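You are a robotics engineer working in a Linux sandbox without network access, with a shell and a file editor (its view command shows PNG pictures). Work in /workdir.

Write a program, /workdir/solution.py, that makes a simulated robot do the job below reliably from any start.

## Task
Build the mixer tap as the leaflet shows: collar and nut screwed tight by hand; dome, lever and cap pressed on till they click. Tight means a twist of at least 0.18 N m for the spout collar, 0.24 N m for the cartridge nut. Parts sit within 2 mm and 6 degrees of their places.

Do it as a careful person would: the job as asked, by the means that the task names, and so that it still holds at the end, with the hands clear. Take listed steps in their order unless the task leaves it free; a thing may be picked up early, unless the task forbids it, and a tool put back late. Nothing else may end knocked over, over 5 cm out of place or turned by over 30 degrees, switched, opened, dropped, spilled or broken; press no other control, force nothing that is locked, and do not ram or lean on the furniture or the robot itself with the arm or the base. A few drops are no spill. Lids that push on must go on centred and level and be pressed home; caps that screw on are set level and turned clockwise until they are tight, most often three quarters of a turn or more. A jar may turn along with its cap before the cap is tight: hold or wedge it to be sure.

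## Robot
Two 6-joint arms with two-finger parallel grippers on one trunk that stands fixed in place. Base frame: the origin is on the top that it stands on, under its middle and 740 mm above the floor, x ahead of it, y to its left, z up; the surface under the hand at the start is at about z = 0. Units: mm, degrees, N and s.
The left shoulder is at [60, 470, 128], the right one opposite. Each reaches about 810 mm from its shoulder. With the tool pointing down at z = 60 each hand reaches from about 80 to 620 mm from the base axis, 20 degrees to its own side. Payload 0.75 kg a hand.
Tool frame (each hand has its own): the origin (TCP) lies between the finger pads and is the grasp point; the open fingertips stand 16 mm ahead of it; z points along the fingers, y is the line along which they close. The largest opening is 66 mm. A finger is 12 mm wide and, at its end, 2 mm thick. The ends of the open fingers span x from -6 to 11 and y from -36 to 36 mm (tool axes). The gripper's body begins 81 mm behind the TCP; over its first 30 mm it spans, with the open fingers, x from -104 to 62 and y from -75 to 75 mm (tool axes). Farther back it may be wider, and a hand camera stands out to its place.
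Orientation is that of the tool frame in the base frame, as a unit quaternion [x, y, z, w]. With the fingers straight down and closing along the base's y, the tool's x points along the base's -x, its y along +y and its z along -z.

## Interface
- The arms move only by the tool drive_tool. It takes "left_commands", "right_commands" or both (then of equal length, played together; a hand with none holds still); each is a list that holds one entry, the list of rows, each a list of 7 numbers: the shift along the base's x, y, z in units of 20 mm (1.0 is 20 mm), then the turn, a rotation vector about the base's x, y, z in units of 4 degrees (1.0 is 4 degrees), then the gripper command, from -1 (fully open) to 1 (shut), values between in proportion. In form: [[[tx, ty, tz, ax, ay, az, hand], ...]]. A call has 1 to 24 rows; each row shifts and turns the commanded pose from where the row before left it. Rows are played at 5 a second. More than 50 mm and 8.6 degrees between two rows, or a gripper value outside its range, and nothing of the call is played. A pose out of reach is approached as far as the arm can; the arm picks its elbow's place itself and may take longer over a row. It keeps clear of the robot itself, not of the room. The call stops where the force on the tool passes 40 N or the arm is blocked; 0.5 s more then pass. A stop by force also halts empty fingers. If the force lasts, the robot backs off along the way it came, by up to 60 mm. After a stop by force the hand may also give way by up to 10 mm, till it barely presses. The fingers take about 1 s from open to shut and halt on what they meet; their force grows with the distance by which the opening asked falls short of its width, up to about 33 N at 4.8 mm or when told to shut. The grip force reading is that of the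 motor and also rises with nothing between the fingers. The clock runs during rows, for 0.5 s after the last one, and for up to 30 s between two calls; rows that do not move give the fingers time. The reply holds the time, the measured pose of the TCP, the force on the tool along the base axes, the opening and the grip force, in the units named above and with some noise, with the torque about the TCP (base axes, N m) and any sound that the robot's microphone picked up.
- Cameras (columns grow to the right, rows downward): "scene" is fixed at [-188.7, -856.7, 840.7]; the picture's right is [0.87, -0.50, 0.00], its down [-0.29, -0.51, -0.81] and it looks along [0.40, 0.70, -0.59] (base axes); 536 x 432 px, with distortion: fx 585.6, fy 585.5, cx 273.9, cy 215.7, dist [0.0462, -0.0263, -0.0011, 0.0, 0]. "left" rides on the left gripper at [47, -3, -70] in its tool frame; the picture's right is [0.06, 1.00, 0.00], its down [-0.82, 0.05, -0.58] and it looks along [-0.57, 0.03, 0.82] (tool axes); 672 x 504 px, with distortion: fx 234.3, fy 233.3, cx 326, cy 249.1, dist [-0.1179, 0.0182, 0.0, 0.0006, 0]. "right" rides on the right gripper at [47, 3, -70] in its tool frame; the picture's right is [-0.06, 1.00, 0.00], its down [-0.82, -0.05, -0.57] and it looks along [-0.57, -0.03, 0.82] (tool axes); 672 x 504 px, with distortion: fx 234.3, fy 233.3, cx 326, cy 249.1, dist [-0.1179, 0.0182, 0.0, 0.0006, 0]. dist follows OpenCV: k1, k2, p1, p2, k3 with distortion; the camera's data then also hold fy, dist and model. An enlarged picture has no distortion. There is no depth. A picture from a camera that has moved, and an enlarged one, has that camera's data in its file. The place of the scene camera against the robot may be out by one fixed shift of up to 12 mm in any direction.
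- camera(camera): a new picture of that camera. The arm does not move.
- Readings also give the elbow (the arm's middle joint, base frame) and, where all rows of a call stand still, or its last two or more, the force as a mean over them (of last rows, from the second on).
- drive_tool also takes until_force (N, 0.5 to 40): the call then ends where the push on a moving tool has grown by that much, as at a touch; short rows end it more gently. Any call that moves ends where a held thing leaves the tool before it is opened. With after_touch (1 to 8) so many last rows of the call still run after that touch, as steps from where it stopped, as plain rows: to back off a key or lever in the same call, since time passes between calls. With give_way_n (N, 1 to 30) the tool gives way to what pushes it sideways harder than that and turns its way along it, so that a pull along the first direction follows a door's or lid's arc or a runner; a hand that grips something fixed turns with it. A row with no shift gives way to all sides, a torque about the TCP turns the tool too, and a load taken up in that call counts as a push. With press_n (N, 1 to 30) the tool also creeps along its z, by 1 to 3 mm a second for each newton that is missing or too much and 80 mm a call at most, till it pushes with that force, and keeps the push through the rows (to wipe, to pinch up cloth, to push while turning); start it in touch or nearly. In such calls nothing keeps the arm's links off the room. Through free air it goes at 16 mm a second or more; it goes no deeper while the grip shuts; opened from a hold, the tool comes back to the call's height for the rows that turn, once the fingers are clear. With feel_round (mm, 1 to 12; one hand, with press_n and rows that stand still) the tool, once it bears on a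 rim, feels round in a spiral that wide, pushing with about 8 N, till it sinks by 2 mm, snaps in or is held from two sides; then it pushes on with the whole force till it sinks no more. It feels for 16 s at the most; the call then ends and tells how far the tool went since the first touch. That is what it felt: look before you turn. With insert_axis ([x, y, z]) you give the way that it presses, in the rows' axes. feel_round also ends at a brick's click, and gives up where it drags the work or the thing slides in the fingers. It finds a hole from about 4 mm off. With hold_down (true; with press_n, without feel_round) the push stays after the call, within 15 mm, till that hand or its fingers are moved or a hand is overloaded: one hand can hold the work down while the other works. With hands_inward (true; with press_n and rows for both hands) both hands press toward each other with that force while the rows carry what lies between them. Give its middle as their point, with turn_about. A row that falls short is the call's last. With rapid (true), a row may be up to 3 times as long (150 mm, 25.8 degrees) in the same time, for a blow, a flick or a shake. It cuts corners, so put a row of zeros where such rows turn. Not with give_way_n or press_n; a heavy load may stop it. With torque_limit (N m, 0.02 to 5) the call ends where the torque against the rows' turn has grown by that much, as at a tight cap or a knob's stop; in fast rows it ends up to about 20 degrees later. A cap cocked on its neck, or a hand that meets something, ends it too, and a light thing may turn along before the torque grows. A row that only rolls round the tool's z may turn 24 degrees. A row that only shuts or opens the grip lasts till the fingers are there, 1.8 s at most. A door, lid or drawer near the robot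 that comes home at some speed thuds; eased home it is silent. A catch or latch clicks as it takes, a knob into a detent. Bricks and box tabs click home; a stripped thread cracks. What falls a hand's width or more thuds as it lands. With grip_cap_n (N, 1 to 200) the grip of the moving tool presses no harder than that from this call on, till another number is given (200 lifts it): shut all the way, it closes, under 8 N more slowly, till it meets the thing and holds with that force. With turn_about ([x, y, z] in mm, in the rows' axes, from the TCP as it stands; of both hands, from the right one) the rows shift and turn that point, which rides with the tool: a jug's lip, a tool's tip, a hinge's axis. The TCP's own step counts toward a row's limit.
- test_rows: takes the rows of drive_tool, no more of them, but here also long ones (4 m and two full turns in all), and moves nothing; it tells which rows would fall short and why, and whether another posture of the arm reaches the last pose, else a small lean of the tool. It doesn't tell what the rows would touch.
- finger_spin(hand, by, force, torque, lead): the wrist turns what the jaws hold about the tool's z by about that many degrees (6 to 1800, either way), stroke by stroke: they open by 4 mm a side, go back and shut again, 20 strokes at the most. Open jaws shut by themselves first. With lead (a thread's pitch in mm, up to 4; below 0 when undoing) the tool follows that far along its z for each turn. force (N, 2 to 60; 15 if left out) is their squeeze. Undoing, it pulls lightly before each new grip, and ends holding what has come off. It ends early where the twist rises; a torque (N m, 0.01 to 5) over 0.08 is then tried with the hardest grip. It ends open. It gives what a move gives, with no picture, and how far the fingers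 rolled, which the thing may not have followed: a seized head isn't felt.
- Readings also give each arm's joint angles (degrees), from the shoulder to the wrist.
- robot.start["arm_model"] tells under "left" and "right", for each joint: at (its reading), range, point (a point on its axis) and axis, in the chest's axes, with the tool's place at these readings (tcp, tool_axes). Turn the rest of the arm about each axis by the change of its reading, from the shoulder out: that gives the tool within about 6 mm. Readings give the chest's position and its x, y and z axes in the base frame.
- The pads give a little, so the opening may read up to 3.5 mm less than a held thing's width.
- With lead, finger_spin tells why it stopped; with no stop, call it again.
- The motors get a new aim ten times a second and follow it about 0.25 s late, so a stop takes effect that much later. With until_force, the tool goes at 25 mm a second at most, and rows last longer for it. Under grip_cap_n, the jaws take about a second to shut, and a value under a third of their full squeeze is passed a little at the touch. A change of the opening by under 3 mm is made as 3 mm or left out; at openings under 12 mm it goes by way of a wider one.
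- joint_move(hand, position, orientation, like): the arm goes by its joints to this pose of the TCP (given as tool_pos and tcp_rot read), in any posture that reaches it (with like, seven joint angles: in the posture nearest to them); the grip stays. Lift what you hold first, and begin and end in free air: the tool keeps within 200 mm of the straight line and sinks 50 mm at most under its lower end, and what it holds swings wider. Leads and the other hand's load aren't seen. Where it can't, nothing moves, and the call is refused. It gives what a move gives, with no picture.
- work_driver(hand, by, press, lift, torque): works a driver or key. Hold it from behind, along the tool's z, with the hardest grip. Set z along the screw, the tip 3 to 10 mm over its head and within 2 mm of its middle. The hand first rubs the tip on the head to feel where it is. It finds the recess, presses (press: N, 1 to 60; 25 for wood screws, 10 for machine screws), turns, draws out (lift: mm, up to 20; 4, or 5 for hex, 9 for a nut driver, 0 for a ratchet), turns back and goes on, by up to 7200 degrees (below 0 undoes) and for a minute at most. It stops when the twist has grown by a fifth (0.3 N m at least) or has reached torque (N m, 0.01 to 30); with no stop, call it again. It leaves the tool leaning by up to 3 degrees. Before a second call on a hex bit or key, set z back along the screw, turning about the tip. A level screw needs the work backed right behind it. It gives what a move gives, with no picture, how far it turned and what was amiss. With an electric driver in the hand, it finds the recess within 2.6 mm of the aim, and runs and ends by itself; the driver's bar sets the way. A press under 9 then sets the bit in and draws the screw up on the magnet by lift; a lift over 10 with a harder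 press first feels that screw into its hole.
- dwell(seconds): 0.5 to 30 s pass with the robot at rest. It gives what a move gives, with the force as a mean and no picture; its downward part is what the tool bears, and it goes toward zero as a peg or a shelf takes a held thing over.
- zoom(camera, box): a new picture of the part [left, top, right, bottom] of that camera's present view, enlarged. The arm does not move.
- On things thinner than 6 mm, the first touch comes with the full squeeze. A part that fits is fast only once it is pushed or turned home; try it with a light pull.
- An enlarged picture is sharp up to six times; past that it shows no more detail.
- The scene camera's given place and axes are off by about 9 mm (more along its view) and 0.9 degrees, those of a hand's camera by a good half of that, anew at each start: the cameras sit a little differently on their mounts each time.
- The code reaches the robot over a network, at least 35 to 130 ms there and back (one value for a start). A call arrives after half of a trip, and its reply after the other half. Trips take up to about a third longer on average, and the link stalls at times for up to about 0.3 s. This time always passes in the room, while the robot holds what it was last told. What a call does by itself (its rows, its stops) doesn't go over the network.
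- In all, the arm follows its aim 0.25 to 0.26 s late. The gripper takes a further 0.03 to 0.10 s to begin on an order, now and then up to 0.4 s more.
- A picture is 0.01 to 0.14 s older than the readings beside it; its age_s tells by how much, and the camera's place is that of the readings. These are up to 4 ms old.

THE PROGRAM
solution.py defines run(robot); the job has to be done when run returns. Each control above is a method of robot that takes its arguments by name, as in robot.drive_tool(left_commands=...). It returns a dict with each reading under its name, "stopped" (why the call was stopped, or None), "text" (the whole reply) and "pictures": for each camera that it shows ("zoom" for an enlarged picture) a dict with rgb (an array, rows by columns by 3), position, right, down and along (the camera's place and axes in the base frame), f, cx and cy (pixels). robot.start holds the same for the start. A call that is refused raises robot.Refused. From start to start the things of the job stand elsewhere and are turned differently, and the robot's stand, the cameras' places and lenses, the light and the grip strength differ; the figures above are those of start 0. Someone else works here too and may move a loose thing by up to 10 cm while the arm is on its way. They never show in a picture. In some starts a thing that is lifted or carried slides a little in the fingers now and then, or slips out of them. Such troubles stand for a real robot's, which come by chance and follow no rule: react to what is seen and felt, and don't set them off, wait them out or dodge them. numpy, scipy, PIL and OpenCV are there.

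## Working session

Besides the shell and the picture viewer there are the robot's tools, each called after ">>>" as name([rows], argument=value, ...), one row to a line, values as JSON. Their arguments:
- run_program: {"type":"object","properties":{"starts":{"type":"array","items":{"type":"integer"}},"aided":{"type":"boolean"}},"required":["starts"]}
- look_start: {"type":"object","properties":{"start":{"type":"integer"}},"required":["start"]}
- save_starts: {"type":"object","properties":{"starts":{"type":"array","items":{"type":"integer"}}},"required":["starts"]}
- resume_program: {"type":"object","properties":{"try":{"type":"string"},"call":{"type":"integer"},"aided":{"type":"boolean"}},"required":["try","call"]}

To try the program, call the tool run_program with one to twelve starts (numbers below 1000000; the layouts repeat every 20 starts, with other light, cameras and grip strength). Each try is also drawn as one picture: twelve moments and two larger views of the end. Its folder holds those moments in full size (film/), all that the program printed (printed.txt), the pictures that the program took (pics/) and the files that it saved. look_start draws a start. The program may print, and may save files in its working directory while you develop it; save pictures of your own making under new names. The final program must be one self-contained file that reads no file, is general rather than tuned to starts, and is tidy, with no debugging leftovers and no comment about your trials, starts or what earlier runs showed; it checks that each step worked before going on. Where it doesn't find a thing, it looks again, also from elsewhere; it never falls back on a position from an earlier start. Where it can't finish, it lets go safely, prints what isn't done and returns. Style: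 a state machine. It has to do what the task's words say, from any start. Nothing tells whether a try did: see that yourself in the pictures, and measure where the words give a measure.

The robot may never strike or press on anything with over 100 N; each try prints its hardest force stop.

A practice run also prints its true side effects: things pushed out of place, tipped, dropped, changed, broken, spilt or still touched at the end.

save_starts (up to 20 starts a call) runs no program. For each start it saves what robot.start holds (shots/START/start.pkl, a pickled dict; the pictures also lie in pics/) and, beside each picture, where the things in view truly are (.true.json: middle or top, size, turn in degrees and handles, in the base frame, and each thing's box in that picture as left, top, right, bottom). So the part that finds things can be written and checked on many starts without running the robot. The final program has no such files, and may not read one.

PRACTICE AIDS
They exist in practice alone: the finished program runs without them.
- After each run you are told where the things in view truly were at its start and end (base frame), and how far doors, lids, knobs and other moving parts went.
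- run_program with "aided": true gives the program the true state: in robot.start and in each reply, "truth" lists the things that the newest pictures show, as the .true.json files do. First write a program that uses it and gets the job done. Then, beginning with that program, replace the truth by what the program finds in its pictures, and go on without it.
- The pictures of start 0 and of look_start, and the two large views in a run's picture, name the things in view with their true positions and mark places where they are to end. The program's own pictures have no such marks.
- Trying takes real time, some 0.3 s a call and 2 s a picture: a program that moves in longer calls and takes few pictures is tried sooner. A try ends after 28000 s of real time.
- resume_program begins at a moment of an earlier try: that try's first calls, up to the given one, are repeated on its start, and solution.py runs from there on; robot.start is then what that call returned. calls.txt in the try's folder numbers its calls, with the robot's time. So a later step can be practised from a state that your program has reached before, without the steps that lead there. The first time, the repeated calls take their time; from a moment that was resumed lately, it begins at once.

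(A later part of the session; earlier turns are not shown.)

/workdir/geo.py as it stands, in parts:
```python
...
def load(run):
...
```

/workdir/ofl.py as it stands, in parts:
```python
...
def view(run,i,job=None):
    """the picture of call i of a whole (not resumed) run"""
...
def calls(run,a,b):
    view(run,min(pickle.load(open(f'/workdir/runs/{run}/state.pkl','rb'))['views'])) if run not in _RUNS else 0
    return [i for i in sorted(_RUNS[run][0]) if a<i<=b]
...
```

```bash
cd /workdir; python - <<E
import pickle
for s in (246,241,250,247):
    L=pickle.load(open(f'runs/037_start{s}/log.pkl','rb'))
    print(s)
    for i,(n,kw,r) in list(enumerate(L))[-60:]:
        T={t['name']:t for t in r.get('truth') or []}
        if 'lever cap' in T and T['lever cap']['centre'][2]>150: print(i,n,T['lever cap'], T.get('tap lever',{}).get('foot_top_z'),T.get('tap body',{}).get('centre'))
E
sed -n '600,620p' runs/037_start246/calls.txt | cut -c1-200
```

```text
246
588 drive_tool {'name': 'lever cap', 'centre': [356.0, -108.0, 225.0], 'size': [19.0, 19.0, 14.0], 'yaw': -58.0, 'tilt': 1, 'foot_top_z': [218.0, 232.0]} [184.0, 225.0] [370.0, -13.0, 87.0]
589 drive_tool {'name': 'lever cap', 'centre': [371.0, -13.0, 226.0], 'size': [19.0, 19.0, 14.0], 'yaw': -38.0, 'tilt': 0, 'foot_top_z': [219.0, 233.0]} [184.0, 225.0] [370.0, -13.0, 87.0]
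590 camera {'name': 'lever cap', 'centre': [371.0, -13.0, 226.0], 'size': [19.0, 19.0, 14.0], 'yaw': -38.0, 'tilt': 0, 'foot_top_z': [219.0, 233.0]} [184.0, 225.0] [370.0, -13.0, 87.0]
591 zoom {'name': 'lever cap', 'centre': [371.0, -13.0, 226.0], 'size': [19.0, 19.0, 14.0], 'yaw': -38.0, 'tilt': 0, 'foot_top_z': [219.0, 233.0]} [184.0, 225.0] [370.0, -13.0, 87.0]
592 drive_tool {'name': 'lever cap', 'centre': [375.0, -14.0, 233.0], 'size': [19.0, 19.0, 14.0], 'yaw': -23.0, 'tilt': 1, 'foot_top_z': [226.0, 240.0]} [184.0, 225.0] [370.0, -13.0, 87.0]
593 drive_tool {'name': 'lever cap', 'centre': [375.0, -13.0, 225.0], 'size': [19.0, 19.0, 14.0], 'yaw': -23.0, 'tilt': 1, 'foot_top_z': [218.0, 232.0]} [184.0, 225.0] [370.0, -13.0, 87.0]
594 drive_tool {'name': 'lever cap', 'centre': [372.0, -13.0, 221.0], 'size': [19.0, 19.0, 14.0], 'yaw': -23.0, 'tilt': 0, 'foot_top_z': [214.0, 228.0]} [184.0, 225.0] [370.0, -13.0, 87.0]
595 drive_tool {'name': 'lever cap', 'centre': [371.0, -13.0, 219.0], 'size': [19.0, 19.0, 14.0], 'yaw': -23.0, 'tilt': 0, 'foot_top_z': [212.0, 227.0]} [184.0, 225.0] [370.0, -13.0, 87.0]
596 drive_tool {'name': 'lever cap', 'centre': [371.0, -12.0, 220.0], 'size': [19.0, 19.0, 14.0], 'yaw': -23.0, 'tilt': 1, 'foot_top_z': [212.0, 227.0]} [184.0, 225.0] [370.0, -13.0, 87.0]
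597 drive_tool {'name': 'lever cap', 'centre': [370.0, -12.0, 220.0], 'size': [19.0, 19.0, 14.0], 'yaw': -23.0, 'tilt': 1, 'foot_top_z': [213.0, 227.0]} [184.0, 225.0] [370.0, -13.0, 87.0]
598 drive_tool {'name': 'lever cap', 'centre': [370.0, -12.0, 219.0], 'size': [19.0, 19.0, 14.0], 'yaw': -23.0, 'tilt': 1, 'foot_top_z': [211.0, 226.0]} [184.0, 225.0] [370.0, -13.0, 87.0]
599 drive_tool {'name': 'lever cap', 'centre': [370.0, -12.0, 216.0], 'size': [19.0, 19.0, 14.0], 'yaw': -23.0, 'tilt': 1, 'foot_top_z': [209.0, 223.0]} [184.0, 225.0] [370.0, -13.0, 87.0]
600 drive_tool {'name': 'lever cap', 'centre': [370.0, -12.0, 216.0], 'size': [19.0, 19.0, 14.0], 'yaw': -23.0, 'tilt': 1, 'foot_top_z': [209.0, 223.0]} [184.0, 225.0] [370.0, -13.0, 87.0]
601 drive_tool {'name': 'lever cap', 'centre': [370.0, -13.0, 216.0], 'size': [19.0, 19.0, 14.0], 'yaw': -23.0, 'tilt': 1, 'foot_top_z': [208.0, 223.0]} [184.0, 225.0] [370.0, -13.0, 87.0]
602 drive_tool {'name': 'lever cap', 'centre': [370.0, -13.0, 213.0], 'size': [19.0, 19.0, 14.0], 'yaw': -23.0, 'tilt': 2, 'foot_top_z': [206.0, 221.0]} [184.0, 225.0] [370.0, -13.0, 87.0]
603 drive_tool {'name': 'lever cap', 'centre': [370.0, -13.0, 213.0], 'size': [19.0, 19.0, 14.0], 'yaw': -23.0, 'tilt': 2, 'foot_top_z': [206.0, 221.0]} [184.0, 225.0] [370.0, -13.0, 87.0]
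604 drive_tool {'name': 'lever cap', 'centre': [370.0, -13.0, 213.0], 'size': [19.0, 19.0, 14.0], 'yaw': -23.0, 'tilt': 1, 'foot_top_z': [206.0, 221.0]} [184.0, 225.0] [370.0, -13.0, 87.0]
605 zoom {'name': 'lever cap', 'centre': [370.0, -13.0, 213.0], 'size': [19.0, 19.0, 14.0], 'yaw': -23.0, 'tilt': 1, 'foot_top_z': [206.0, 221.0]} [184.0, 225.0] [370.0, -13.0, 87.0]
606 drive_tool {'name': 'lever cap', 'centre': [370.0, -12.0, 213.0], 'size': [19.0, 19.0, 14.0], 'yaw': -23.0, 'tilt': 0, 'foot_top_z': [206.0, 221.0]} [184.0, 225.0] [371.0, -13.0, 87.0]
607 drive_tool {'name': 'lever cap', 'centre': [370.0, -12.0, 213.0], 'size': [19.0, 19.0, 14.0], 'yaw': -23.0, 'tilt': 0, 'foot_top_z': [206.0, 221.0]} [184.0, 225.0] [371.0, -12.0, 87.0]
608 drive_tool {'name': 'lever cap', 'centre': [370.0, -12.0, 213.0], 'size': [19.0, 19.0, 14.0], 'yaw': -23.0, 'tilt': 1, 'foot_top_z': [206.0, 221.0]} [184.0, 225.0] [371.0, -12.0, 87.0]
609 drive_tool {'name': 'lever cap', 'centre': [371.0, -12.0, 213.0], 'size': [19.0, 19.0, 14.0], 'yaw': -23.0, 'tilt': 1, 'foot_top_z': [206.0, 221.0]} [184.0, 225.0] [371.0, -12.0, 87.0]
610 drive_tool {'name': 'lever cap', 'centre': [370.0, -12.0, 214.0], 'size': [19.0, 19.0, 14.0], 'yaw': -23.0, 'tilt': 0, 'foot_top_z': [206.0, 221.0]} [184.0, 225.0] [371.0, -12.0, 87.0]
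611 drive_tool {'name': 'lever cap', 'centre': [370.0, -12.0, 214.0], 'size': [19.0, 19.0, 14.0], 'yaw': -23.0, 'tilt': 0, 'foot_top_z': [206.0, 221.0]} [184.0, 225.0] [371.0, -12.0, 87.0]
612 drive_tool {'name': 'lever cap', 'centre': [370.0, -12.0, 214.0], 'size': [19.0, 19.0, 14.0], 'yaw': -23.0, 'tilt': 0, 'foot_top_z': [206.0, 221.0]} [184.0, 225.0] [371.0, -12.0, 87.0]
613 camera {'name': 'lever cap', 'centre': [370.0, -12.0, 214.0], 'size': [19.0, 19.0, 14.0], 'yaw': -23.0, 'tilt': 0, 'foot_top_z': [206.0, 221.0]} [184.0, 225.0] [371.0, -12.0, 87.0]
614 zoom {'name': 'lever cap', 'centre': [370.0, -12.0, 214.0], 'size': [19.0, 19.0, 14.0], 'yaw': -23.0, 'tilt': 0, 'foot_top_z': [206.0, 221.0]} [184.0, 225.0] [371.0, -12.0, 87.0]
615 drive_tool {'name': 'lever cap', 'centre': [370.0, -12.0, 214.0], 'size': [19.0, 19.0, 14.0], 'yaw': -23.0, 'tilt': 0, 'foot_top_z': [206.0, 221.0]} [184.0, 225.0] [371.0, -12.0, 87.0]
616 camera {'name': 'lever cap', 'centre': [370.0, -12.0, 214.0], 'size': [19.0, 19.0, 14.0], 'yaw': -23.0, 'tilt': 0, 'foot_top_z': [206.0, 221.0]} [184.0, 225.0] [371.0, -12.0, 87.0]
617 drive_tool {'name': 'lever cap', 'centre': [370.0, -12.0, 214.0], 'size': [19.0, 19.0, 14.0], 'yaw': -23.0, 'tilt': 0, 'foot_top_z': [206.0, 221.0]} [184.0, 225.0] [371.0, -12.0, 87.0]
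241
592 drive_tool {'name': 'lever cap', 'centre': [343.0, -157.0, 231.0], 'size': [19.0, 19.0, 14.0], 'yaw': -111.0, 'tilt': 0, 'foot_top_z': [224.0, 238.0]} [184.0, 225.0] [370.0, -12.0, 87.0]
593 drive_tool {'name': 'lever cap', 'centre': [368.0, -8.0, 233.0], 'size': [19.0, 19.0, 14.0], 'yaw': -141.0, 'tilt': 0, 'foot_top_z': [226.0, 240.0]} [184.0, 225.0] [370.0, -12.0, 87.0]
594 camera {'name': 'lever cap', 'centre': [368.0, -8.0, 233.0], 'size': [19.0, 19.0, 14.0], 'yaw': -141.0, 'tilt': 0, 'foot_top_z': [226.0, 240.0]} [184.0, 225.0] [370.0, -12.0, 87.0]
595 zoom {'name': 'lever cap', 'centre': [368.0, -8.0, 233.0], 'size': [19.0, 19.0, 14.0], 'yaw': -141.0, 'tilt': 0, 'foot_top_z': [226.0, 240.0]} [184.0, 225.0] [370.0, -12.0, 87.0]
596 drive_tool {'name': 'lever cap', 'centre': [368.0, -8.0, 233.0], 'size': [19.0, 19.0, 14.0], 'yaw': -141.0, 'tilt': 0, 'foot_top_z': [226.0, 241.0]} [184.0, 225.0] [370.0, -12.0, 87.0]
597 drive_tool {'name': 'lever cap', 'centre': [368.0, -7.0, 230.0], 'size': [19.0, 19.0, 14.0], 'yaw': -141.0, 'tilt': 1, 'foot_top_z': [223.0, 238.0]} [184.0, 225.0] [370.0, -12.0, 87.0]
598 drive_tool {'name': 'lever cap', 'centre': [367.0, -11.0, 224.0], 'size': [19.0, 19.0, 14.0], 'yaw': -141.0, 'tilt': 1, 'foot_top_z': [216.0, 231.0]} [184.0, 225.0] [370.0, -12.0, 87.0]
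599 drive_tool {'name': 'lever cap', 'centre': [370.0, -12.0, 221.0], 'size': [19.0, 19.0, 14.0], 'yaw': -141.0, 'tilt': 1, 'foot_top_z': [214.0, 228.0]} [184.0, 225.0] [370.0, -12.0, 87.0]
600 drive_tool {'name': 'lever cap', 'centre': [370.0, -12.0, 221.0], 'size': [19.0, 19.0, 14.0], 'yaw': -141.0, 'tilt': 1, 'foot_top_z': [214.0, 229.0]} [184.0, 225.0] [370.0, -12.0, 87.0]
601 drive_tool {'name': 'lever cap', 'centre': [370.0, -12.0, 221.0], 'size': [19.0, 19.0, 14.0], 'yaw': -141.0, 'tilt': 1, 'foot_top_z': [213.0, 228.0]} [184.0, 225.0] [370.0, -12.0, 87.0]
602 drive_tool {'name': 'lever cap', 'centre': [371.0, -13.0, 219.0], 'size': [19.0, 19.0, 14.0], 'yaw': -141.0, 'tilt': 1, 'foot_top_z': [211.0, 226.0]} [184.0, 225.0] [370.0, -12.0, 87.0]
603 drive_tool {'name': 'lever cap', 'centre': [371.0, -13.0, 216.0], 'size': [19.0, 19.0, 14.0], 'yaw': -141.0, 'tilt': 1, 'foot_top_z': [209.0, 223.0]} [184.0, 225.0] [370.0, -12.0, 87.0]
604 drive_tool {'name': 'lever cap', 'centre': [370.0, -13.0, 215.0], 'size': [19.0, 19.0, 14.0], 'yaw': -141.0, 'tilt': 1, 'foot_top_z': [207.0, 222.0]} [184.0, 225.0] [370.0, -12.0, 87.0]
605 drive_tool {'name': 'lever cap', 'centre': [370.0, -13.0, 214.0], 'size': [19.0, 19.0, 14.0], 'yaw': -141.0, 'tilt': 2, 'foot_top_z': [207.0, 222.0]} [184.0, 225.0] [370.0, -12.0, 87.0]
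606 drive_tool {'name': 'lever cap', 'centre': [370.0, -13.0, 214.0], 'size': [19.0, 19.0, 14.0], 'yaw': -141.0, 'tilt': 2, 'foot_top_z': [207.0, 222.0]} [184.0, 225.0] [370.0, -12.0, 87.0]
607 drive_tool {'name': 'lever cap', 'centre': [370.0, -13.0, 214.0], 'size': [19.0, 19.0, 14.0], 'yaw': -141.0, 'tilt': 2, 'foot_top_z': [207.0, 222.0]} [184.0, 225.0] [370.0, -12.0, 87.0]
608 drive_tool {'name': 'lever cap', 'centre': [370.0, -13.0, 214.0], 'size': [19.0, 19.0, 14.0], 'yaw': -141.0, 'tilt': 3, 'foot_top_z': [207.0, 222.0]} [184.0, 225.0] [370.0, -12.0, 87.0]
609 zoom {'name': 'lever cap', 'centre': [370.0, -13.0, 214.0], 'size': [19.0, 19.0, 14.0], 'yaw': -141.0, 'tilt': 3, 'foot_top_z': [207.0, 222.0]} [184.0, 225.0] [370.0, -12.0, 87.0]
610 drive_tool {'name': 'lever cap', 'centre': [370.0, -13.0, 214.0], 'size': [19.0, 19.0, 14.0], 'yaw': -141.0, 'tilt': 3, 'foot_top_z': [207.0, 222.0]} [184.0, 225.0] [370.0, -12.0, 87.0]
611 drive_tool {'name': 'lever cap', 'centre': [370.0, -12.0, 214.0], 'size': [19.0, 19.0, 14.0], 'yaw': -141.0, 'tilt': 3, 'foot_top_z': [207.0, 222.0]} [184.0, 225.0] [370.0, -12.0, 87.0]
612 drive_tool {'name': 'lever cap', 'centre': [370.0, -12.0, 214.0], 'size': [19.0, 19.0, 14.0], 'yaw': -140.0, 'tilt': 3, 'foot_top_z': [207.0, 222.0]} [184.0, 225.0] [370.0, -12.0, 87.0]
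613 drive_tool {'name': 'lever cap', 'centre': [370.0, -12.0, 214.0], 'size': [19.0, 19.0, 14.0], 'yaw': -140.0, 'tilt': 4, 'foot_top_z': [206.0, 222.0]} [184.0, 225.0] [370.0, -12.0, 87.0]
614 drive_tool {'name': 'lever cap', 'centre': [370.0, -12.0, 214.0], 'size': [19.0, 19.0, 14.0], 'yaw': -140.0, 'tilt': 4, 'foot_top_z': [206.0, 222.0]} [184.0, 225.0] [370.0, -12.0, 87.0]
615 drive_tool {'name': 'lever cap', 'centre': [370.0, -12.0, 214.0], 'size': [19.0, 19.0, 14.0], 'yaw': -138.0, 'tilt': 0, 'foot_top_z': [206.0, 221.0]} [184.0, 225.0] [370.0, -12.0, 87.0]
616 drive_tool {'name': 'lever cap', 'centre': [371.0, -12.0, 214.0], 'size': [19.0, 19.0, 14.0], 'yaw': -169.0, 'tilt': 0, 'foot_top_z': [206.0, 221.0]} [184.0, 225.0] [370.0, -12.0, 87.0]
617 drive_tool {'name': 'lever cap', 'centre': [371.0, -12.0, 214.0], 'size': [19.0, 19.0, 14.0], 'yaw': -169.0, 'tilt': 0, 'foot_top_z': [206.0, 221.0]} [184.0, 225.0] [370.0, -12.0, 87.0]
618 drive_tool {'name': 'lever cap', 'centre': [371.0, -12.0, 214.0], 'size': [19.0, 19.0, 14.0], 'yaw': -169.0, 'tilt': 0, 'foot_top_z': [206.0, 221.0]} [184.0, 225.0] [370.0, -12.0, 87.0]
619 drive_tool {'name': 'lever cap', 'centre': [371.0, -12.0, 214.0], 'size': [19.0, 19.0, 14.0], 'yaw': -169.0, 'tilt': 0, 'foot_top_z': [206.0, 221.0]} [184.0, 225.0] [370.0, -12.0, 87.0]
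620 drive_tool {'name': 'lever cap', 'centre': [371.0, -12.0, 214.0], 'size': [19.0, 19.0, 14.0], 'yaw': -169.0, 'tilt': 0, 'foot_top_z': [206.0, 221.0]} [184.0, 225.0] [370.0, -12.0, 87.0]
621 drive_tool {'name': 'lever cap', 'centre': [371.0, -12.0, 214.0], 'size': [19.0, 19.0, 14.0], 'yaw': -169.0, 'tilt': 0, 'foot_top_z': [206.0, 221.0]} [184.0, 225.0] [370.0, -12.0, 87.0]
622 drive_tool {'name': 'lever cap', 'centre': [371.0, -12.0, 213.0], 'size': [19.0, 19.0, 14.0], 'yaw': -169.0, 'tilt': 1, 'foot_top_z': [206.0, 221.0]} [184.0, 225.0] [370.0, -12.0, 87.0]
623 drive_tool {'name': 'lever cap', 'centre': [371.0, -12.0, 213.0], 'size': [19.0, 19.0, 14.0], 'yaw': -169.0, 'tilt': 1, 'foot_top_z': [206.0, 220.0]} [184.0, 225.0] [370.0, -12.0, 87.0]
624 drive_tool {'name': 'lever cap', 'centre': [370.0, -12.0, 212.0], 'size': [19.0, 19.0, 14.0], 'yaw': -169.0, 'tilt': 0, 'foot_top_z': [205.0, 219.0]} [184.0, 225.0] [370.0, -12.0, 87.0]
625 drive_tool {'name': 'lever cap', 'centre': [370.0, -12.0, 212.0], 'size': [19.0, 19.0, 14.0], 'yaw': -169.0, 'tilt': 0, 'foot_top_z': [205.0, 220.0]} [184.0, 225.0] [370.0, -12.0, 87.0]
626 drive_tool {'name': 'lever cap', 'centre': [370.0, -12.0, 212.0], 'size': [19.0, 19.0, 14.0], 'yaw': -169.0, 'tilt': 0, 'foot_top_z': [205.0, 219.0]} [184.0, 225.0] [370.0, -12.0, 87.0]
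627 drive_tool {'name': 'lever cap', 'centre': [370.0, -12.0, 212.0], 'size': [19.0, 19.0, 14.0], 'yaw': -169.0, 'tilt': 0, 'foot_top_z': [205.0, 219.0]} [184.0, 225.0] [370.0, -12.0, 87.0]
628 drive_tool {'name': 'lever cap', 'centre': [370.0, -12.0, 212.0], 'size': [19.0, 19.0, 14.0], 'yaw': -169.0, 'tilt': 0, 'foot_top_z': [205.0, 219.0]} [184.0, 225.0] [370.0, -12.0, 87.0]
629 camera {'name': 'lever cap', 'centre': [370.0, -12.0, 212.0], 'size': [19.0, 19.0, 14.0], 'yaw': -169.0, 'tilt': 0, 'foot_top_z': [205.0, 219.0]} [184.0, 225.0] [370.0, -12.0, 87.0]
630 zoom {'name': 'lever cap', 'centre': [370.0, -12.0, 212.0], 'size': [19.0, 19.0, 14.0], 'yaw': -169.0, 'tilt': 0, 'foot_top_z': [205.0, 219.0]} [184.0, 225.0] [370.0, -12.0, 87.0]
631 drive_tool {'name': 'lever cap', 'centre': [370.0, -12.0, 212.0], 'size': [19.0, 19.0, 14.0], 'yaw': -169.0, 'tilt': 0, 'foot_top_z': [205.0, 219.0]} [184.0, 225.0] [370.0, -12.0, 87.0]
632 camera {'name': 'lever cap', 'centre': [370.0, -12.0, 212.0], 'size': [19.0, 19.0, 14.0], 'yaw': -169.0, 'tilt': 0, 'foot_top_z': [205.0, 219.0]} [184.0, 225.0] [370.0, -12.0, 87.0]
633 drive_tool {'name': 'lever cap', 'centre': [370.0, -12.0, 212.0], 'size': [19.0, 19.0, 14.0], 'yaw': -169.0, 'tilt': 0, 'foot_top_z': [205.0, 219.0]} [184.0, 225.0] [370.0, -12.0, 87.0]
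250
569 drive_tool {'name': 'lever cap', 'centre': [344.0, -164.0, 230.0], 'size': [19.0, 19.0, 14.0], 'yaw': -62.0, 'tilt': 0, 'foot_top_z': [223.0, 237.0]} [184.0, 225.0] [371.0, -13.0, 87.0]
570 drive_tool {'name': 'lever cap', 'centre': [372.0, -9.0, 232.0], 'size': [19.0, 19.0, 14.0], 'yaw': -14.0, 'tilt': 0, 'foot_top_z': [225.0, 239.0]} [184.0, 225.0] [371.0, -13.0, 87.0]
571 camera {'name': 'lever cap', 'centre': [372.0, -9.0, 232.0], 'size': [19.0, 19.0, 14.0], 'yaw': -14.0, 'tilt': 0, 'foot_top_z': [225.0, 239.0]} [184.0, 225.0] [371.0, -13.0, 87.0]
572 zoom {'name': 'lever cap', 'centre': [372.0, -9.0, 232.0], 'size': [19.0, 19.0, 14.0], 'yaw': -14.0, 'tilt': 0, 'foot_top_z': [225.0, 239.0]} [184.0, 225.0] [371.0, -13.0, 87.0]
573 drive_tool {'name': 'lever cap', 'centre': [367.0, -6.0, 237.0], 'size': [19.0, 19.0, 14.0], 'yaw': -14.0, 'tilt': 1, 'foot_top_z': [229.0, 244.0]} [184.0, 225.0] [371.0, -13.0, 87.0]
574 drive_tool {'name': 'lever cap', 'centre': [369.0, -6.0, 233.0], 'size': [19.0, 19.0, 14.0], 'yaw': -14.0, 'tilt': 1, 'foot_top_z': [226.0, 240.0]} [184.0, 225.0] [371.0, -13.0, 87.0]
575 drive_tool {'name': 'lever cap', 'centre': [369.0, -11.0, 220.0], 'size': [19.0, 19.0, 14.0], 'yaw': -14.0, 'tilt': 0, 'foot_top_z': [213.0, 228.0]} [184.0, 225.0] [371.0, -13.0, 87.0]
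576 drive_tool {'name': 'lever cap', 'centre': [370.0, -13.0, 219.0], 'size': [19.0, 19.0, 14.0], 'yaw': -14.0, 'tilt': 0, 'foot_top_z': [211.0, 226.0]} [184.0, 225.0] [371.0, -13.0, 87.0]
577 drive_tool {'name': 'lever cap', 'centre': [366.0, -13.0, 245.0], 'size': [19.0, 19.0, 14.0], 'yaw': -14.0, 'tilt': 1, 'foot_top_z': [238.0, 252.0]} [184.0, 225.0] [371.0, -13.0, 87.0]
578 drive_tool {'name': 'lever cap', 'centre': [369.0, -12.0, 234.0], 'size': [19.0, 19.0, 14.0], 'yaw': -14.0, 'tilt': 1, 'foot_top_z': [227.0, 242.0]} [184.0, 225.0] [371.0, -13.0, 87.0]
579 drive_tool {'name': 'lever cap', 'centre': [371.0, -12.0, 227.0], 'size': [19.0, 19.0, 14.0], 'yaw': -14.0, 'tilt': 1, 'foot_top_z': [219.0, 234.0]} [184.0, 225.0] [371.0, -13.0, 87.0]
580 drive_tool {'name': 'lever cap', 'centre': [371.0, -13.0, 219.0], 'size': [19.0, 19.0, 14.0], 'yaw': -14.0, 'tilt': 1, 'foot_top_z': [212.0, 226.0]} [184.0, 225.0] [371.0, -13.0, 87.0]
581 drive_tool {'name': 'lever cap', 'centre': [371.0, -13.0, 216.0], 'size': [19.0, 19.0, 14.0], 'yaw': -14.0, 'tilt': 1, 'foot_top_z': [209.0, 223.0]} [184.0, 225.0] [371.0, -13.0, 87.0]
582 drive_tool {'name': 'lever cap', 'centre': [371.0, -13.0, 216.0], 'size': [19.0, 19.0, 14.0], 'yaw': -14.0, 'tilt': 1, 'foot_top_z': [208.0, 223.0]} [184.0, 225.0] [371.0, -13.0, 87.0]
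583 drive_tool {'name': 'lever cap', 'centre': [371.0, -13.0, 216.0], 'size': [19.0, 19.0, 14.0], 'yaw': -14.0, 'tilt': 1, 'foot_top_z': [208.0, 223.0]} [184.0, 225.0] [371.0, -13.0, 87.0]
584 drive_tool {'name': 'lever cap', 'centre': [371.0, -13.0, 213.0], 'size': [19.0, 19.0, 14.0], 'yaw': -14.0, 'tilt': 1, 'foot_top_z': [206.0, 221.0]} [184.0, 225.0] [371.0, -13.0, 87.0]
585 drive_tool {'name': 'lever cap', 'centre': [371.0, -13.0, 213.0], 'size': [19.0, 19.0, 14.0], 'yaw': -14.0, 'tilt': 2, 'foot_top_z': [206.0, 221.0]} [184.0, 225.0] [371.0, -13.0, 87.0]
586 drive_tool {'name': 'lever cap', 'centre': [371.0, -13.0, 213.0], 'size': [19.0, 19.0, 14.0], 'yaw': -14.0, 'tilt': 2, 'foot_top_z': [206.0, 221.0]} [184.0, 225.0] [371.0, -13.0, 87.0]
587 zoom {'name': 'lever cap', 'centre': [371.0, -13.0, 213.0], 'size': [19.0, 19.0, 14.0], 'yaw': -14.0, 'tilt': 2, 'foot_top_z': [206.0, 221.0]} [184.0, 225.0] [371.0, -13.0, 87.0]
588 drive_tool {'name': 'lever cap', 'centre': [371.0, -13.0, 213.0], 'size': [19.0, 19.0, 14.0], 'yaw': -14.0, 'tilt': 2, 'foot_top_z': [206.0, 221.0]} [184.0, 225.0] [371.0, -13.0, 87.0]
589 drive_tool {'name': 'lever cap', 'centre': [371.0, -13.0, 213.0], 'size': [19.0, 19.0, 14.0], 'yaw': -15.0, 'tilt': 3, 'foot_top_z': [205.0, 221.0]} [184.0, 225.0] [371.0, -13.0, 87.0]
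590 drive_tool {'name': 'lever cap', 'centre': [371.0, -13.0, 212.0], 'size': [19.0, 19.0, 14.0], 'yaw': -15.0, 'tilt': 0, 'foot_top_z': [205.0, 220.0]} [184.0, 225.0] [371.0, -13.0, 87.0]
591 drive_tool {'name': 'lever cap', 'centre': [371.0, -13.0, 212.0], 'size': [19.0, 19.0, 14.0], 'yaw': -14.0, 'tilt': 0, 'foot_top_z': [205.0, 219.0]} [184.0, 225.0] [371.0, -13.0, 87.0]
592 drive_tool {'name': 'lever cap', 'centre': [371.0, -13.0, 212.0], 'size': [19.0, 19.0, 14.0], 'yaw': -14.0, 'tilt': 0, 'foot_top_z': [205.0, 219.0]} [184.0, 225.0] [371.0, -13.0, 87.0]
593 drive_tool {'name': 'lever cap', 'centre': [371.0, -13.0, 212.0], 'size': [19.0, 19.0, 14.0], 'yaw': -14.0, 'tilt': 0, 'foot_top_z': [205.0, 219.0]} [184.0, 225.0] [371.0, -13.0, 87.0]
594 camera {'name': 'lever cap', 'centre': [371.0, -13.0, 212.0], 'size': [19.0, 19.0, 14.0], 'yaw': -14.0, 'tilt': 0, 'foot_top_z': [205.0, 219.0]} [184.0, 225.0] [371.0, -13.0, 87.0]
595 zoom {'name': 'lever cap', 'centre': [371.0, -13.0, 212.0], 'size': [19.0, 19.0, 14.0], 'yaw': -14.0, 'tilt': 0, 'foot_top_z': [205.0, 219.0]} [184.0, 225.0] [371.0, -13.0, 87.0]
596 drive_tool {'name': 'lever cap', 'centre': [371.0, -13.0, 212.0], 'size': [19.0, 19.0, 14.0], 'yaw': -14.0, 'tilt': 0, 'foot_top_z': [205.0, 219.0]} [184.0, 225.0] [371.0, -13.0, 87.0]
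597 camera {'name': 'lever cap', 'centre': [371.0, -13.0, 212.0], 'size': [19.0, 19.0, 14.0], 'yaw': -14.0, 'tilt': 0, 'foot_top_z': [205.0, 219.0]} [184.0, 225.0] [371.0, -13.0, 87.0]
598 drive_tool {'name': 'lever cap', 'centre': [371.0, -13.0, 212.0], 'size': [19.0, 19.0, 14.0], 'yaw': -14.0, 'tilt': 0, 'foot_top_z': [205.0, 219.0]} [184.0, 225.0] [371.0, -13.0, 87.0]
247
665 drive_tool {'name': 'lever cap', 'centre': [350.0, -159.0, 228.0], 'size': [19.0, 19.0, 14.0], 'yaw': -60.0, 'tilt': 0, 'foot_top_z': [221.0, 236.0]} [184.0, 225.0] [374.0, -6.0, 87.0]
666 drive_tool {'name': 'lever cap', 'centre': [376.0, -4.0, 232.0], 'size': [19.0, 19.0, 14.0], 'yaw': -17.0, 'tilt': 0, 'foot_top_z': [224.0, 239.0]} [184.0, 225.0] [374.0, -6.0, 87.0]
667 camera {'name': 'lever cap', 'centre': [376.0, -4.0, 232.0], 'size': [19.0, 19.0, 14.0], 'yaw': -17.0, 'tilt': 0, 'foot_top_z': [225.0, 239.0]} [184.0, 225.0] [374.0, -6.0, 87.0]
668 zoom {'name': 'lever cap', 'centre': [376.0, -4.0, 232.0], 'size': [19.0, 19.0, 14.0], 'yaw': -17.0, 'tilt': 0, 'foot_top_z': [225.0, 239.0]} [184.0, 225.0] [374.0, -6.0, 87.0]
669 drive_tool {'name': 'lever cap', 'centre': [379.0, -5.0, 236.0], 'size': [19.0, 19.0, 14.0], 'yaw': -31.0, 'tilt': 1, 'foot_top_z': [229.0, 243.0]} [184.0, 225.0] [374.0, -6.0, 87.0]
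670 drive_tool {'name': 'lever cap', 'centre': [378.0, -4.0, 228.0], 'size': [19.0, 19.0, 14.0], 'yaw': -31.0, 'tilt': 0, 'foot_top_z': [221.0, 235.0]} [184.0, 225.0] [374.0, -6.0, 87.0]
671 drive_tool {'name': 'lever cap', 'centre': [374.0, -4.0, 221.0], 'size': [19.0, 19.0, 14.0], 'yaw': -31.0, 'tilt': 0, 'foot_top_z': [214.0, 229.0]} [184.0, 225.0] [374.0, -6.0, 87.0]
672 drive_tool {'name': 'lever cap', 'centre': [374.0, -5.0, 220.0], 'size': [19.0, 19.0, 14.0], 'yaw': -31.0, 'tilt': 0, 'foot_top_z': [213.0, 227.0]} [184.0, 225.0] [374.0, -6.0, 87.0]
673 drive_tool {'name': 'lever cap', 'centre': [374.0, -4.0, 220.0], 'size': [19.0, 19.0, 14.0], 'yaw': -31.0, 'tilt': 0, 'foot_top_z': [213.0, 227.0]} [184.0, 225.0] [374.0, -6.0, 87.0]
674 drive_tool {'name': 'lever cap', 'centre': [374.0, -4.0, 220.0], 'size': [19.0, 19.0, 14.0], 'yaw': -31.0, 'tilt': 1, 'foot_top_z': [213.0, 227.0]} [184.0, 225.0] [374.0, -6.0, 87.0]
675 drive_tool {'name': 'lever cap', 'centre': [374.0, -4.0, 220.0], 'size': [19.0, 19.0, 14.0], 'yaw': -31.0, 'tilt': 1, 'foot_top_z': [212.0, 227.0]} [184.0, 225.0] [374.0, -6.0, 87.0]
676 drive_tool {'name': 'lever cap', 'centre': [374.0, -4.0, 218.0], 'size': [19.0, 19.0, 14.0], 'yaw': -31.0, 'tilt': 1, 'foot_top_z': [211.0, 225.0]} [184.0, 225.0] [374.0, -6.0, 87.0]
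677 drive_tool {'name': 'lever cap', 'centre': [374.0, -4.0, 216.0], 'size': [19.0, 19.0, 14.0], 'yaw': -31.0, 'tilt': 1, 'foot_top_z': [209.0, 224.0]} [184.0, 225.0] [374.0, -6.0, 87.0]
678 drive_tool {'name': 'lever cap', 'centre': [374.0, -5.0, 216.0], 'size': [19.0, 19.0, 14.0], 'yaw': -31.0, 'tilt': 1, 'foot_top_z': [209.0, 223.0]} [184.0, 225.0] [374.0, -6.0, 87.0]
679 drive_tool {'name': 'lever cap', 'centre': [374.0, -5.0, 216.0], 'size': [19.0, 19.0, 14.0], 'yaw': -31.0, 'tilt': 2, 'foot_top_z': [208.0, 223.0]} [184.0, 225.0] [374.0, -6.0, 87.0]
680 drive_tool {'name': 'lever cap', 'centre': [374.0, -5.0, 214.0], 'size': [19.0, 19.0, 14.0], 'yaw': -31.0, 'tilt': 2, 'foot_top_z': [206.0, 221.0]} [184.0, 225.0] [374.0, -6.0, 87.0]
681 drive_tool {'name': 'lever cap', 'centre': [374.0, -5.0, 214.0], 'size': [19.0, 19.0, 14.0], 'yaw': -31.0, 'tilt': 2, 'foot_top_z': [206.0, 221.0]} [184.0, 225.0] [374.0, -5.0, 87.0]
682 drive_tool {'name': 'lever cap', 'centre': [374.0, -5.0, 214.0], 'size': [19.0, 19.0, 14.0], 'yaw': -31.0, 'tilt': 2, 'foot_top_z': [206.0, 221.0]} [184.0, 225.0] [374.0, -5.0, 87.0]
683 zoom {'name': 'lever cap', 'centre': [374.0, -5.0, 214.0], 'size': [19.0, 19.0, 14.0], 'yaw': -31.0, 'tilt': 2, 'foot_top_z': [206.0, 221.0]} [184.0, 225.0] [374.0, -5.0, 87.0]
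684 drive_tool {'name': 'lever cap', 'centre': [374.0, -5.0, 214.0], 'size': [19.0, 19.0, 14.0], 'yaw': -31.0, 'tilt': 3, 'foot_top_z': [206.0, 221.0]} [184.0, 225.0] [374.0, -5.0, 87.0]
685 drive_tool {'name': 'lever cap', 'centre': [375.0, -5.0, 214.0], 'size': [19.0, 19.0, 14.0], 'yaw': -33.0, 'tilt': 0, 'foot_top_z': [206.0, 221.0]} [184.0, 225.0] [374.0, -5.0, 87.0]
686 drive_tool {'name': 'lever cap', 'centre': [375.0, -5.0, 214.0], 'size': [19.0, 19.0, 14.0], 'yaw': -33.0, 'tilt': 0, 'foot_top_z': [206.0, 221.0]} [184.0, 225.0] [374.0, -5.0, 87.0]
687 drive_tool {'name': 'lever cap', 'centre': [375.0, -5.0, 214.0], 'size': [19.0, 19.0, 14.0], 'yaw': -33.0, 'tilt': 0, 'foot_top_z': [206.0, 221.0]} [184.0, 225.0] [374.0, -5.0, 87.0]
688 drive_tool {'name': 'lever cap', 'centre': [375.0, -4.0, 214.0], 'size': [19.0, 19.0, 14.0], 'yaw': -33.0, 'tilt': 0, 'foot_top_z': [206.0, 221.0]} [184.0, 225.0] [375.0, -5.0, 87.0]
689 drive_tool {'name': 'lever cap', 'centre': [375.0, -4.0, 214.0], 'size': [19.0, 19.0, 14.0], 'yaw': -33.0, 'tilt': 1, 'foot_top_z': [206.0, 221.0]} [184.0, 225.0] [375.0, -5.0, 87.0]
690 drive_tool {'name': 'lever cap', 'centre': [375.0, -4.0, 214.0], 'size': [19.0, 19.0, 14.0], 'yaw': -31.0, 'tilt': 0, 'foot_top_z': [206.0, 221.0]} [184.0, 225.0] [375.0, -5.0, 87.0]
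691 drive_tool {'name': 'lever cap', 'centre': [375.0, -4.0, 214.0], 'size': [19.0, 19.0, 14.0], 'yaw': -40.0, 'tilt': 0, 'foot_top_z': [206.0, 221.0]} [184.0, 225.0] [375.0, -5.0, 87.0]
692 drive_tool {'name': 'lever cap', 'centre': [375.0, -4.0, 214.0], 'size': [19.0, 19.0, 14.0], 'yaw': -40.0, 'tilt': 0, 'foot_top_z': [206.0, 221.0]} [184.0, 225.0] [375.0, -5.0, 87.0]
693 drive_tool {'name': 'lever cap', 'centre': [375.0, -4.0, 214.0], 'size': [19.0, 19.0, 14.0], 'yaw': -40.0, 'tilt': 0, 'foot_top_z': [206.0, 221.0]} [184.0, 225.0] [375.0, -5.0, 87.0]
694 drive_tool {'name': 'lever cap', 'centre': [375.0, -4.0, 214.0], 'size': [19.0, 19.0, 14.0], 'yaw': -40.0, 'tilt': 0, 'foot_top_z': [206.0, 221.0]} [184.0, 225.0] [375.0, -5.0, 87.0]
695 drive_tool {'name': 'lever cap', 'centre': [375.0, -4.0, 214.0], 'size': [19.0, 19.0, 14.0], 'yaw': -40.0, 'tilt': 0, 'foot_top_z': [206.0, 221.0]} [184.0, 225.0] [375.0, -5.0, 87.0]
696 drive_tool {'name': 'lever cap', 'centre': [375.0, -4.0, 214.0], 'size': [19.0, 19.0, 14.0], 'yaw': -40.0, 'tilt': 0, 'foot_top_z': [206.0, 221.0]} [184.0, 225.0] [375.0, -5.0, 87.0]
697 drive_tool {'name': 'lever cap', 'centre': [375.0, -4.0, 213.0], 'size': [19.0, 19.0, 14.0], 'yaw': -40.0, 'tilt': 0, 'foot_top_z': [206.0, 221.0]} [184.0, 225.0] [375.0, -5.0, 87.0]
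698 drive_tool {'name': 'lever cap', 'centre': [375.0, -4.0, 213.0], 'size': [19.0, 19.0, 14.0], 'yaw': -39.0, 'tilt': 3, 'foot_top_z': [205.0, 221.0]} [184.0, 225.0] [375.0, -5.0, 87.0]
699 drive_tool {'name': 'lever cap', 'centre': [375.0, -4.0, 212.0], 'size': [19.0, 19.0, 14.0], 'yaw': -40.0, 'tilt': 0, 'foot_top_z': [205.0, 219.0]} [184.0, 225.0] [375.0, -5.0, 87.0]
700 drive_tool {'name': 'lever cap', 'centre': [375.0, -4.0, 212.0], 'size': [19.0, 19.0, 14.0], 'yaw': -40.0, 'tilt': 0, 'foot_top_z': [205.0, 220.0]} [184.0, 225.0] [375.0, -5.0, 87.0]
701 drive_tool {'name': 'lever cap', 'centre': [375.0, -4.0, 212.0], 'size': [19.0, 19.0, 14.0], 'yaw': -40.0, 'tilt': 0, 'foot_top_z': [205.0, 220.0]} [184.0, 225.0] [375.0, -5.0, 87.0]
702 drive_tool {'name': 'lever cap', 'centre': [375.0, -4.0, 212.0], 'size': [19.0, 19.0, 14.0], 'yaw': -40.0, 'tilt': 0, 'foot_top_z': [205.0, 220.0]} [184.0, 225.0] [375.0, -5.0, 87.0]
703 drive_tool {'name': 'lever cap', 'centre': [375.0, -4.0, 212.0], 'size': [19.0, 19.0, 14.0], 'yaw': -40.0, 'tilt': 0, 'foot_top_z': [205.0, 220.0]} [184.0, 225.0] [375.0, -5.0, 87.0]
704 camera {'name': 'lever cap', 'centre': [375.0, -4.0, 212.0], 'size': [19.0, 19.0, 14.0], 'yaw': -40.0, 'tilt': 0, 'foot_top_z': [205.0, 220.0]} [184.0, 225.0] [375.0, -5.0, 87.0]
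705 zoom {'name': 'lever cap', 'centre': [375.0, -4.0, 212.0], 'size': [19.0, 19.0, 14.0], 'yaw': -40.0, 'tilt': 0, 'foot_top_z': [205.0, 220.0]} [184.0, 225.0] [375.0, -5.0, 87.0]
706 drive_tool {'name': 'lever cap', 'centre': [375.0, -4.0, 212.0], 'size': [19.0, 19.0, 14.0], 'yaw': -40.0, 'tilt': 0, 'foot_top_z': [205.0, 220.0]} [184.0, 225.0] [375.0, -5.0, 87.0]
707 camera {'name': 'lever cap', 'centre': [375.0, -4.0, 212.0], 'size': [19.0, 19.0, 14.0], 'yaw': -40.0, 'tilt': 0, 'foot_top_z': [205.0, 220.0]} [184.0, 225.0] [375.0, -5.0, 87.0]
708 drive_tool {'name': 'lever cap', 'centre': [375.0, -4.0, 212.0], 'size': [19.0, 19.0, 14.0], 'yaw': -40.0, 'tilt': 0, 'foot_top_z': [205.0, 220.0]} [184.0, 225.0] [375.0, -5.0, 87.0]
600 1115.4 s drive_tool
601 1116.6 s drive_tool
602 1117.8 s drive_tool
603 1119.0 s drive_tool
604 1120.2 s drive_tool
605 1120.3 s zoom
606 1121.7 s drive_tool
607 1122.9 s drive_tool
608 1124.1 s drive_tool
609 1125.3 s drive_tool
610 1127.8 s drive_tool
611 1130.3 s drive_tool
612 1131.7 s drive_tool
613 1131.8 s camera
614 1132.1 s zoom
615 1135.2 s drive_tool
616 1135.3 s camera
617 1143.0 s drive_tool
```

```bash
cd /workdir; for r in 031 032 037; do for d in runs/${r}_start*; do echo -n "$d: "; grep -c "left the tool" $d/log.txt | tr '\n' ' '; grep -E "snap" -B1 $d/log.txt | grep -E "thumb|down|snap" | tr '\n' '|' | sed 's/  */ /g' | cut -c1-330; echo; done; done
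```

```text
runs/031_start100: 0  thumb 10 [ -1.15 -1.13 182.96] F [ 1.3 2.5 12.8] 29.1| # 532 drive_tool heard: snap| thumb 22 [ -0.81 -1.21 209.78] F [ 2.3 3.1 21.8] 12.7| # 586 drive_tool heard: snap| thumb 10 [ -1.55 -0.65 219.76] F [-0.6 0.1 14.3] 5.0| # 634 drive_tool heard: snap|

runs/031_start102: 0  # 564 drive_tool heard: snap| thumb 16 [ 0.09 -0.12 210.15] F [-1.2 -1. 22.1] 12.2| # 718 drive_tool heard: snap| thumb 16 [ 0.65 -0.28 219.53] F [ 0.5 1. 23. ] 4.9| # 763 drive_tool heard: snap|

runs/031_start104: 0 
runs/031_start105: 0 
runs/031_start107: 0  thumb 16 [ 1.35 0.53 185. ] F [-0.5 0.4 22.4] 29.0| # 582 drive_tool heard: snap| thumb 16 [ -0.64 0.01 211.29] F [-3. 3.9 17.2] 12.2| # 636 drive_tool heard: snap| thumb 16 [ 0.28 -0.41 221.18] F [ 0.6 -0.9 23.5] 3.8| # 684 drive_tool heard: snap|

runs/031_start108: 0  thumb 16 [ 0.13 1.71 184.07] F [-0.2 -1.5 22.4] 29.0| # 557 drive_tool heard: snap| thumb 10 [ 0.28 1.69 210.8 ] F [ 0.5 -1.6 18.8] 11.5| # 604 drive_tool heard: snap| thumb 10 [ -0.02 0.01 220.24] F [-0.7 -3.2 17.2] 5.0| # 709 drive_tool heard: snap|

runs/031_start110: 0  thumb 16 [ -0.52 -0.6 183.51] F [-1.7 -0.9 17.1] 28.5| # 825 drive_tool heard: snap| thumb 16 [ 0.14 -0.24 210.21] F [ 0.1 0.2 15.3] 11.8| # 912 drive_tool heard: snap| thumb 10 [ -0.66 -1.05 219.89] F [-0.3 0. 10.3] 3.0| # 956 drive_tool heard: snap|

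runs/031_start111: 2  thumb 10 [ 0.39 -0.12 183.26] F [ 1.9 1.4 15.6] 29.1| # 521 drive_tool heard: snap| thumb 10 [ -0.25 0.89 210.25] F [ 2. 3.7 15.1] 12.6| # 572 drive_tool heard: snap| thumb 10 [ 0.28 -0.43 219.44] F [-0.1 -0.5 13.4] 5.1| # 623 drive_tool heard: snap|

runs/031_start112: 0  thumb 10 [ -0.48 0.98 183.64] F [ 2. 2.9 16.6] 28.8| # 481 drive_tool heard: snap| thumb 16 [ 0.6 -0.33 210.29] F [ 0.5 0.3 19.1] 11.6| # 565 drive_tool heard: snap| thumb 22 [ -0.02 -0.17 219.53] F [-1.8 -1.5 24.4] 3.2| # 609 drive_tool heard: snap|

runs/031_start113: 0  thumb 16 [ -0.15 1.09 184.04] F [-2. -3.5 20.2] 28.6| # 690 drive_tool heard: snap| thumb 22 [ 0.93 1.04 210.31] F [-0.7 -2.4 28. ] 12.2| # 786 drive_tool heard: snap| thumb 22 [ 0.78 1.06 219.95] F [-3.8 -5. 21.8] 4.9| # 841 drive_tool heard: snap|

runs/031_start117: 0 
runs/031_start119: 0  thumb 16 [ -1.24 0.08 183.61] F [-0.3 -1. 17.4] 28.8| # 765 drive_tool heard: snap| thumb 16 [ -1.8 0.28 210.3 ] F [-2.3 -1.3 15.9] 12.4| # 816 drive_tool heard: snap| thumb 10 [ -0.64 -0.42 219.48] F [-2.2 -4.5 12.8] 4.4| # 865 drive_tool heard: snap|

runs/032_start101: 0  thumb 10 [ -1.21 -1.57 183.39] F [-0.4 -0.5 9.1] 28.4| # 499 drive_tool heard: snap| thumb 22 [ -0.01 -0.6 210.63] F [ 2.1 1.9 21.2] 11.5| # 557 drive_tool heard: snap| thumb 10 [ -1.39 -0.86 219.88] F [-0.6 -4.3 10. ] 5.0| # 606 drive_tool heard: snap|

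runs/032_start103: 0  thumb 10 [ -0.48 -0.52 183.51] F [ 3.2 2.4 12.8] 29.1| # 526 drive_tool heard: snap| thumb 22 [ -0.79 -1.1 210.05] F [ 1.4 1.8 23.4] 11.8| # 584 drive_tool heard: snap| thumb 16 [ -1.39 -0.96 219.47] F [ 3.2 2.6 22.3] 4.9| # 632 drive_tool heard: snap|

runs/032_start104: 4  thumb 10 [ 0.16 0.99 183.88] F [-2.3 -5. 15. ] 28.4| # 532 drive_tool heard: snap| thumb 10 [ 0.37 1.32 210.89] F [-2.3 -3.4 14.1] 12.2| # 583 drive_tool heard: snap|

runs/032_start105: 2  thumb 10 [ -0.32 -0.4 183.49] F [ 0.3 0.9 11.7] 28.9| # 659 drive_tool heard: snap| thumb 22 [ -0.54 -1.37 209.68] F [ 0.7 1.5 26.2] 12.1| # 719 drive_tool heard: snap| thumb 16 [ -0.56 -1.12 219.06] F [-1.3 -2.6 17.2] 5.1| # 767 drive_tool heard: snap|

runs/032_start106: 0  # 549 drive_tool heard: snap| thumb 16 [ -0.42 0.91 210.82] F [-2.2 0.2 20.8] 12.2| # 639 drive_tool heard: snap| thumb 10 [ 0.02 -0.43 220.03] F [-1.5 -2. 17.4] 4.7| # 686 drive_tool heard: snap|

runs/032_start109: 0  thumb 16 [ 3.92 -2.57 182.61] F [-0.4 0.3 19.5] 28.3| # 488 drive_tool heard: snap| thumb 10 [ 4.09 -3.22 209.42] F [-2.9 -3.9 12.4] 11.8| # 582 drive_tool heard: snap| # 626 drive_tool heard: snap|

runs/032_start114: 0  thumb 16 [ 0.45 -0.66 183.81] F [-0.7 -1.7 18.6] 28.9| # 499 drive_tool heard: snap| thumb 16 [ 0.4 -0.21 210.4 ] F [-0.3 -0.5 17.6] 12.2| # 550 drive_tool heard: snap| # 594 drive_tool heard: snap|

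runs/032_start115: 2 
runs/032_start116: 0  thumb 10 [ -0.96 -0.4 183.55] F [ 1.4 2.2 17.5] 28.6| # 495 drive_tool heard: snap| thumb 10 [ 0.96 -0.84 210.2 ] F [ 2.1 4. 15. ] 12.0| # 574 drive_tool heard: snap| thumb 16 [ 0.58 -0.67 219.47] F [ 3.1 3.2 19.5] 4.7| # 624 drive_tool heard: snap|

runs/032_start117: 2  thumb 10 [ -0.39 -0.49 183.91] F [ 1.4 0.8 13.9] 28.8| # 593 drive_tool heard: snap| # 659 drive_tool heard: snap| # 702 drive_tool heard: snap|

runs/032_start118: 0  thumb 16 [ 0.04 0.44 183.71] F [-1.2 -1.5 19.4] 29.0| # 509 drive_tool heard: snap|

runs/032_start128: 0  # 524 drive_tool heard: snap| thumb 10 [ 1.14 0.43 210.61] F [-2.4 -3.7 16.7] 11.8| # 572 drive_tool heard: snap| thumb 16 [ 0.32 0.68 219.72] F [-1.8 -3.3 21.4] 4.9| # 626 drive_tool heard: snap|

runs/037_start240: 2  thumb 10 [ -1.29 -0.73 183.76] F [ 4.6 5.2 14.1] 28.8| # 475 drive_tool heard: snap| thumb 10 [ -0.63 -1.12 210.43] F [ 3.6 3. 13. ] 12.5| # 533 drive_tool heard: snap|

runs/037_start241: 2  thumb 10 [ -0.56 -0.36 184.26] F [-0.8 -1.5 11.2] 28.8| # 516 drive_tool heard: snap| thumb 22 [ 0.38 0.07 210.93] F [-1.4 -4.7 21.4] 12.4| # 572 drive_tool heard: snap| thumb 16 [ -0.48 -0.51 220.31] F [-1.7 -3.1 18.8] 3.1| # 624 drive_tool heard: snap|

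runs/037_start242: 4  thumb 10 [ 0.19 0.15 183.55] F [ 1.1 3.3 15.8] 28.8| # 562 drive_tool heard: snap| thumb 10 [ 0.86 -0.44 210.32] F [ 1. 2. 12.6] 12.0| # 852 drive_tool heard: snap | stops so far: 1, the hardest at 42 N|

runs/037_start243: 0  thumb 10 [ -0.84 -0.37 183.41] F [ 2.1 2.5 13.4] 28.9| # 495 drive_tool heard: snap| thumb 16 [ -0.42 -0.55 209.96] F [-0.6 -1.5 16.6] 12.6| # 631 drive_tool heard: snap| thumb 16 [ -0.49 -1.13 219.05] F [-1.3 -2.5 16.9] 4.4| # 684 drive_tool heard: snap|

runs/037_start244: 2 
runs/037_start245: 0 
runs/037_start246: 2  thumb 16 [ 1.12 -0.15 183.67] F [ 0.5 1.5 20.6] 29.1| # 516 drive_tool heard: snap| thumb 16 [ 0.94 0.53 210.44] F [-0.1 -0.2 21.3] 11.7| # 568 drive_tool heard: snap| down [ 0.07 -0.13 211.56] 2.3 [-4.9 -6.5 14.3]| # 610 drive_tool heard: snap|

runs/037_start247: 2  thumb 16 [ 0.6 0.55 183.07] F [ 1.8 1.2 19.6] 28.9| # 591 drive_tool heard: snap| thumb 16 [ 0.1 0.57 210.01] F [-1.3 -2.6 16.4] 12.4| # 645 drive_tool heard: snap| thumb 16 [ -0.56 0.16 219.31] F [-1.7 -1.4 17.2] 5.1| # 699 drive_tool heard: snap|

runs/037_start248: 0  thumb 10 [ 1.45 1.62 183.86] F [-2. -3.7 15.6] 28.9| # 561 drive_tool heard: snap| thumb 10 [ -0.13 -0.5 210.43] F [ 1.8 3.8 16.1] 11.8| # 888 drive_tool heard: snap|

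runs/037_start249: 4  thumb 16 [ -0.8 -0.97 182.94] F [ 0.3 1.1 16.2] 28.8| # 486 drive_tool heard: snap| thumb 16 [ 0.59 -0.3 209.95] F [-1.3 -1.8 19.2] 12.7| # 741 drive_tool heard: snap| thumb 16 [ -1.11 -1.19 219.05] F [-1.5 -1.5 16. ] 3.1| # 804 drive_tool heard: snap|

runs/037_start250: 0  thumb 16 [ -0.02 0.53 183.86] F [-2. -2.8 18.9] 28.9| # 489 drive_tool heard: snap| thumb 22 [ 0.8 0.04 210.68] F [-0.2 -1.8 26.8] 11.9| # 549 drive_tool heard: snap| # 590 drive_tool heard: snap|

runs/037_start251: 4  thumb 10 [ 0.44 0. 183.8 ] F [ 1. 0.7 15.6] 29.1| # 538 drive_tool heard: snap| thumb 10 [ 1.43 0.02 210.33] F [-1.5 -2.9 13.1] 12.4| # 826 drive_tool heard: snap| thumb 10 [ 0.75 -0.14 219.84] F [-2.1 -3.3 12.5] 5.0| # 874 drive_tool heard: snap|
```

```bash
cd /workdir; export OMP_NUM_THREADS=1 OPENBLAS_NUM_THREADS=1; cat mont.py; cat > t61.py <<'E'
from ofl import *
run='037_start248'
ims=[]
for i in calls(run,608,623)+calls(run,676,695):
    v=view(run,i); print(i,v.file.split('/')[-1],end='; ')
E
python t61.py
```

```text
import sys,cv2,numpy as np,glob
# usage: mont.py out cols width flip files...
out,cols,w,flip=sys.argv[1],int(sys.argv[2]),int(sys.argv[3]),int(sys.argv[4])
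ims=[]
for f in sys.argv[5:]:
    i=cv2.imread(f)
    if flip: i=i[::-1,::-1]
    i=cv2.resize(i,(w,w*3//4),interpolation=cv2.INTER_AREA if i.shape[1]>w else cv2.INTER_CUBIC).copy()
    cv2.putText(i,f.split('/')[-1][:-4],(4,14),0,0.45,(0,0,255),1)
    ims.append(i)
while len(ims)%cols: ims.append(np.zeros_like(ims[0]))
cv2.imwrite(out,np.vstack([np.hstack(ims[i:i+cols]) for i in range(0,len(ims),cols)]))
611 665_zoom.png; 612 666_right.png; 615 669_zoom.png; 616 670_right.png; 618 672_zoom.png; 619 673_right.png; 622 676_zoom.png; 623 677_right.png; 678 734_left.png; 679 735_zoom.png; 680 736_left.png; 693 750_zoom.png; 694 751_left.png; 
```

```bash
cd /workdir; p=runs/037_start248/pics; python mont.py v/m.png 2 560 0 $p/665_zoom.png $p/672_zoom.png $p/735_zoom.png $p/736_left.png
```

```text
(no output)
```

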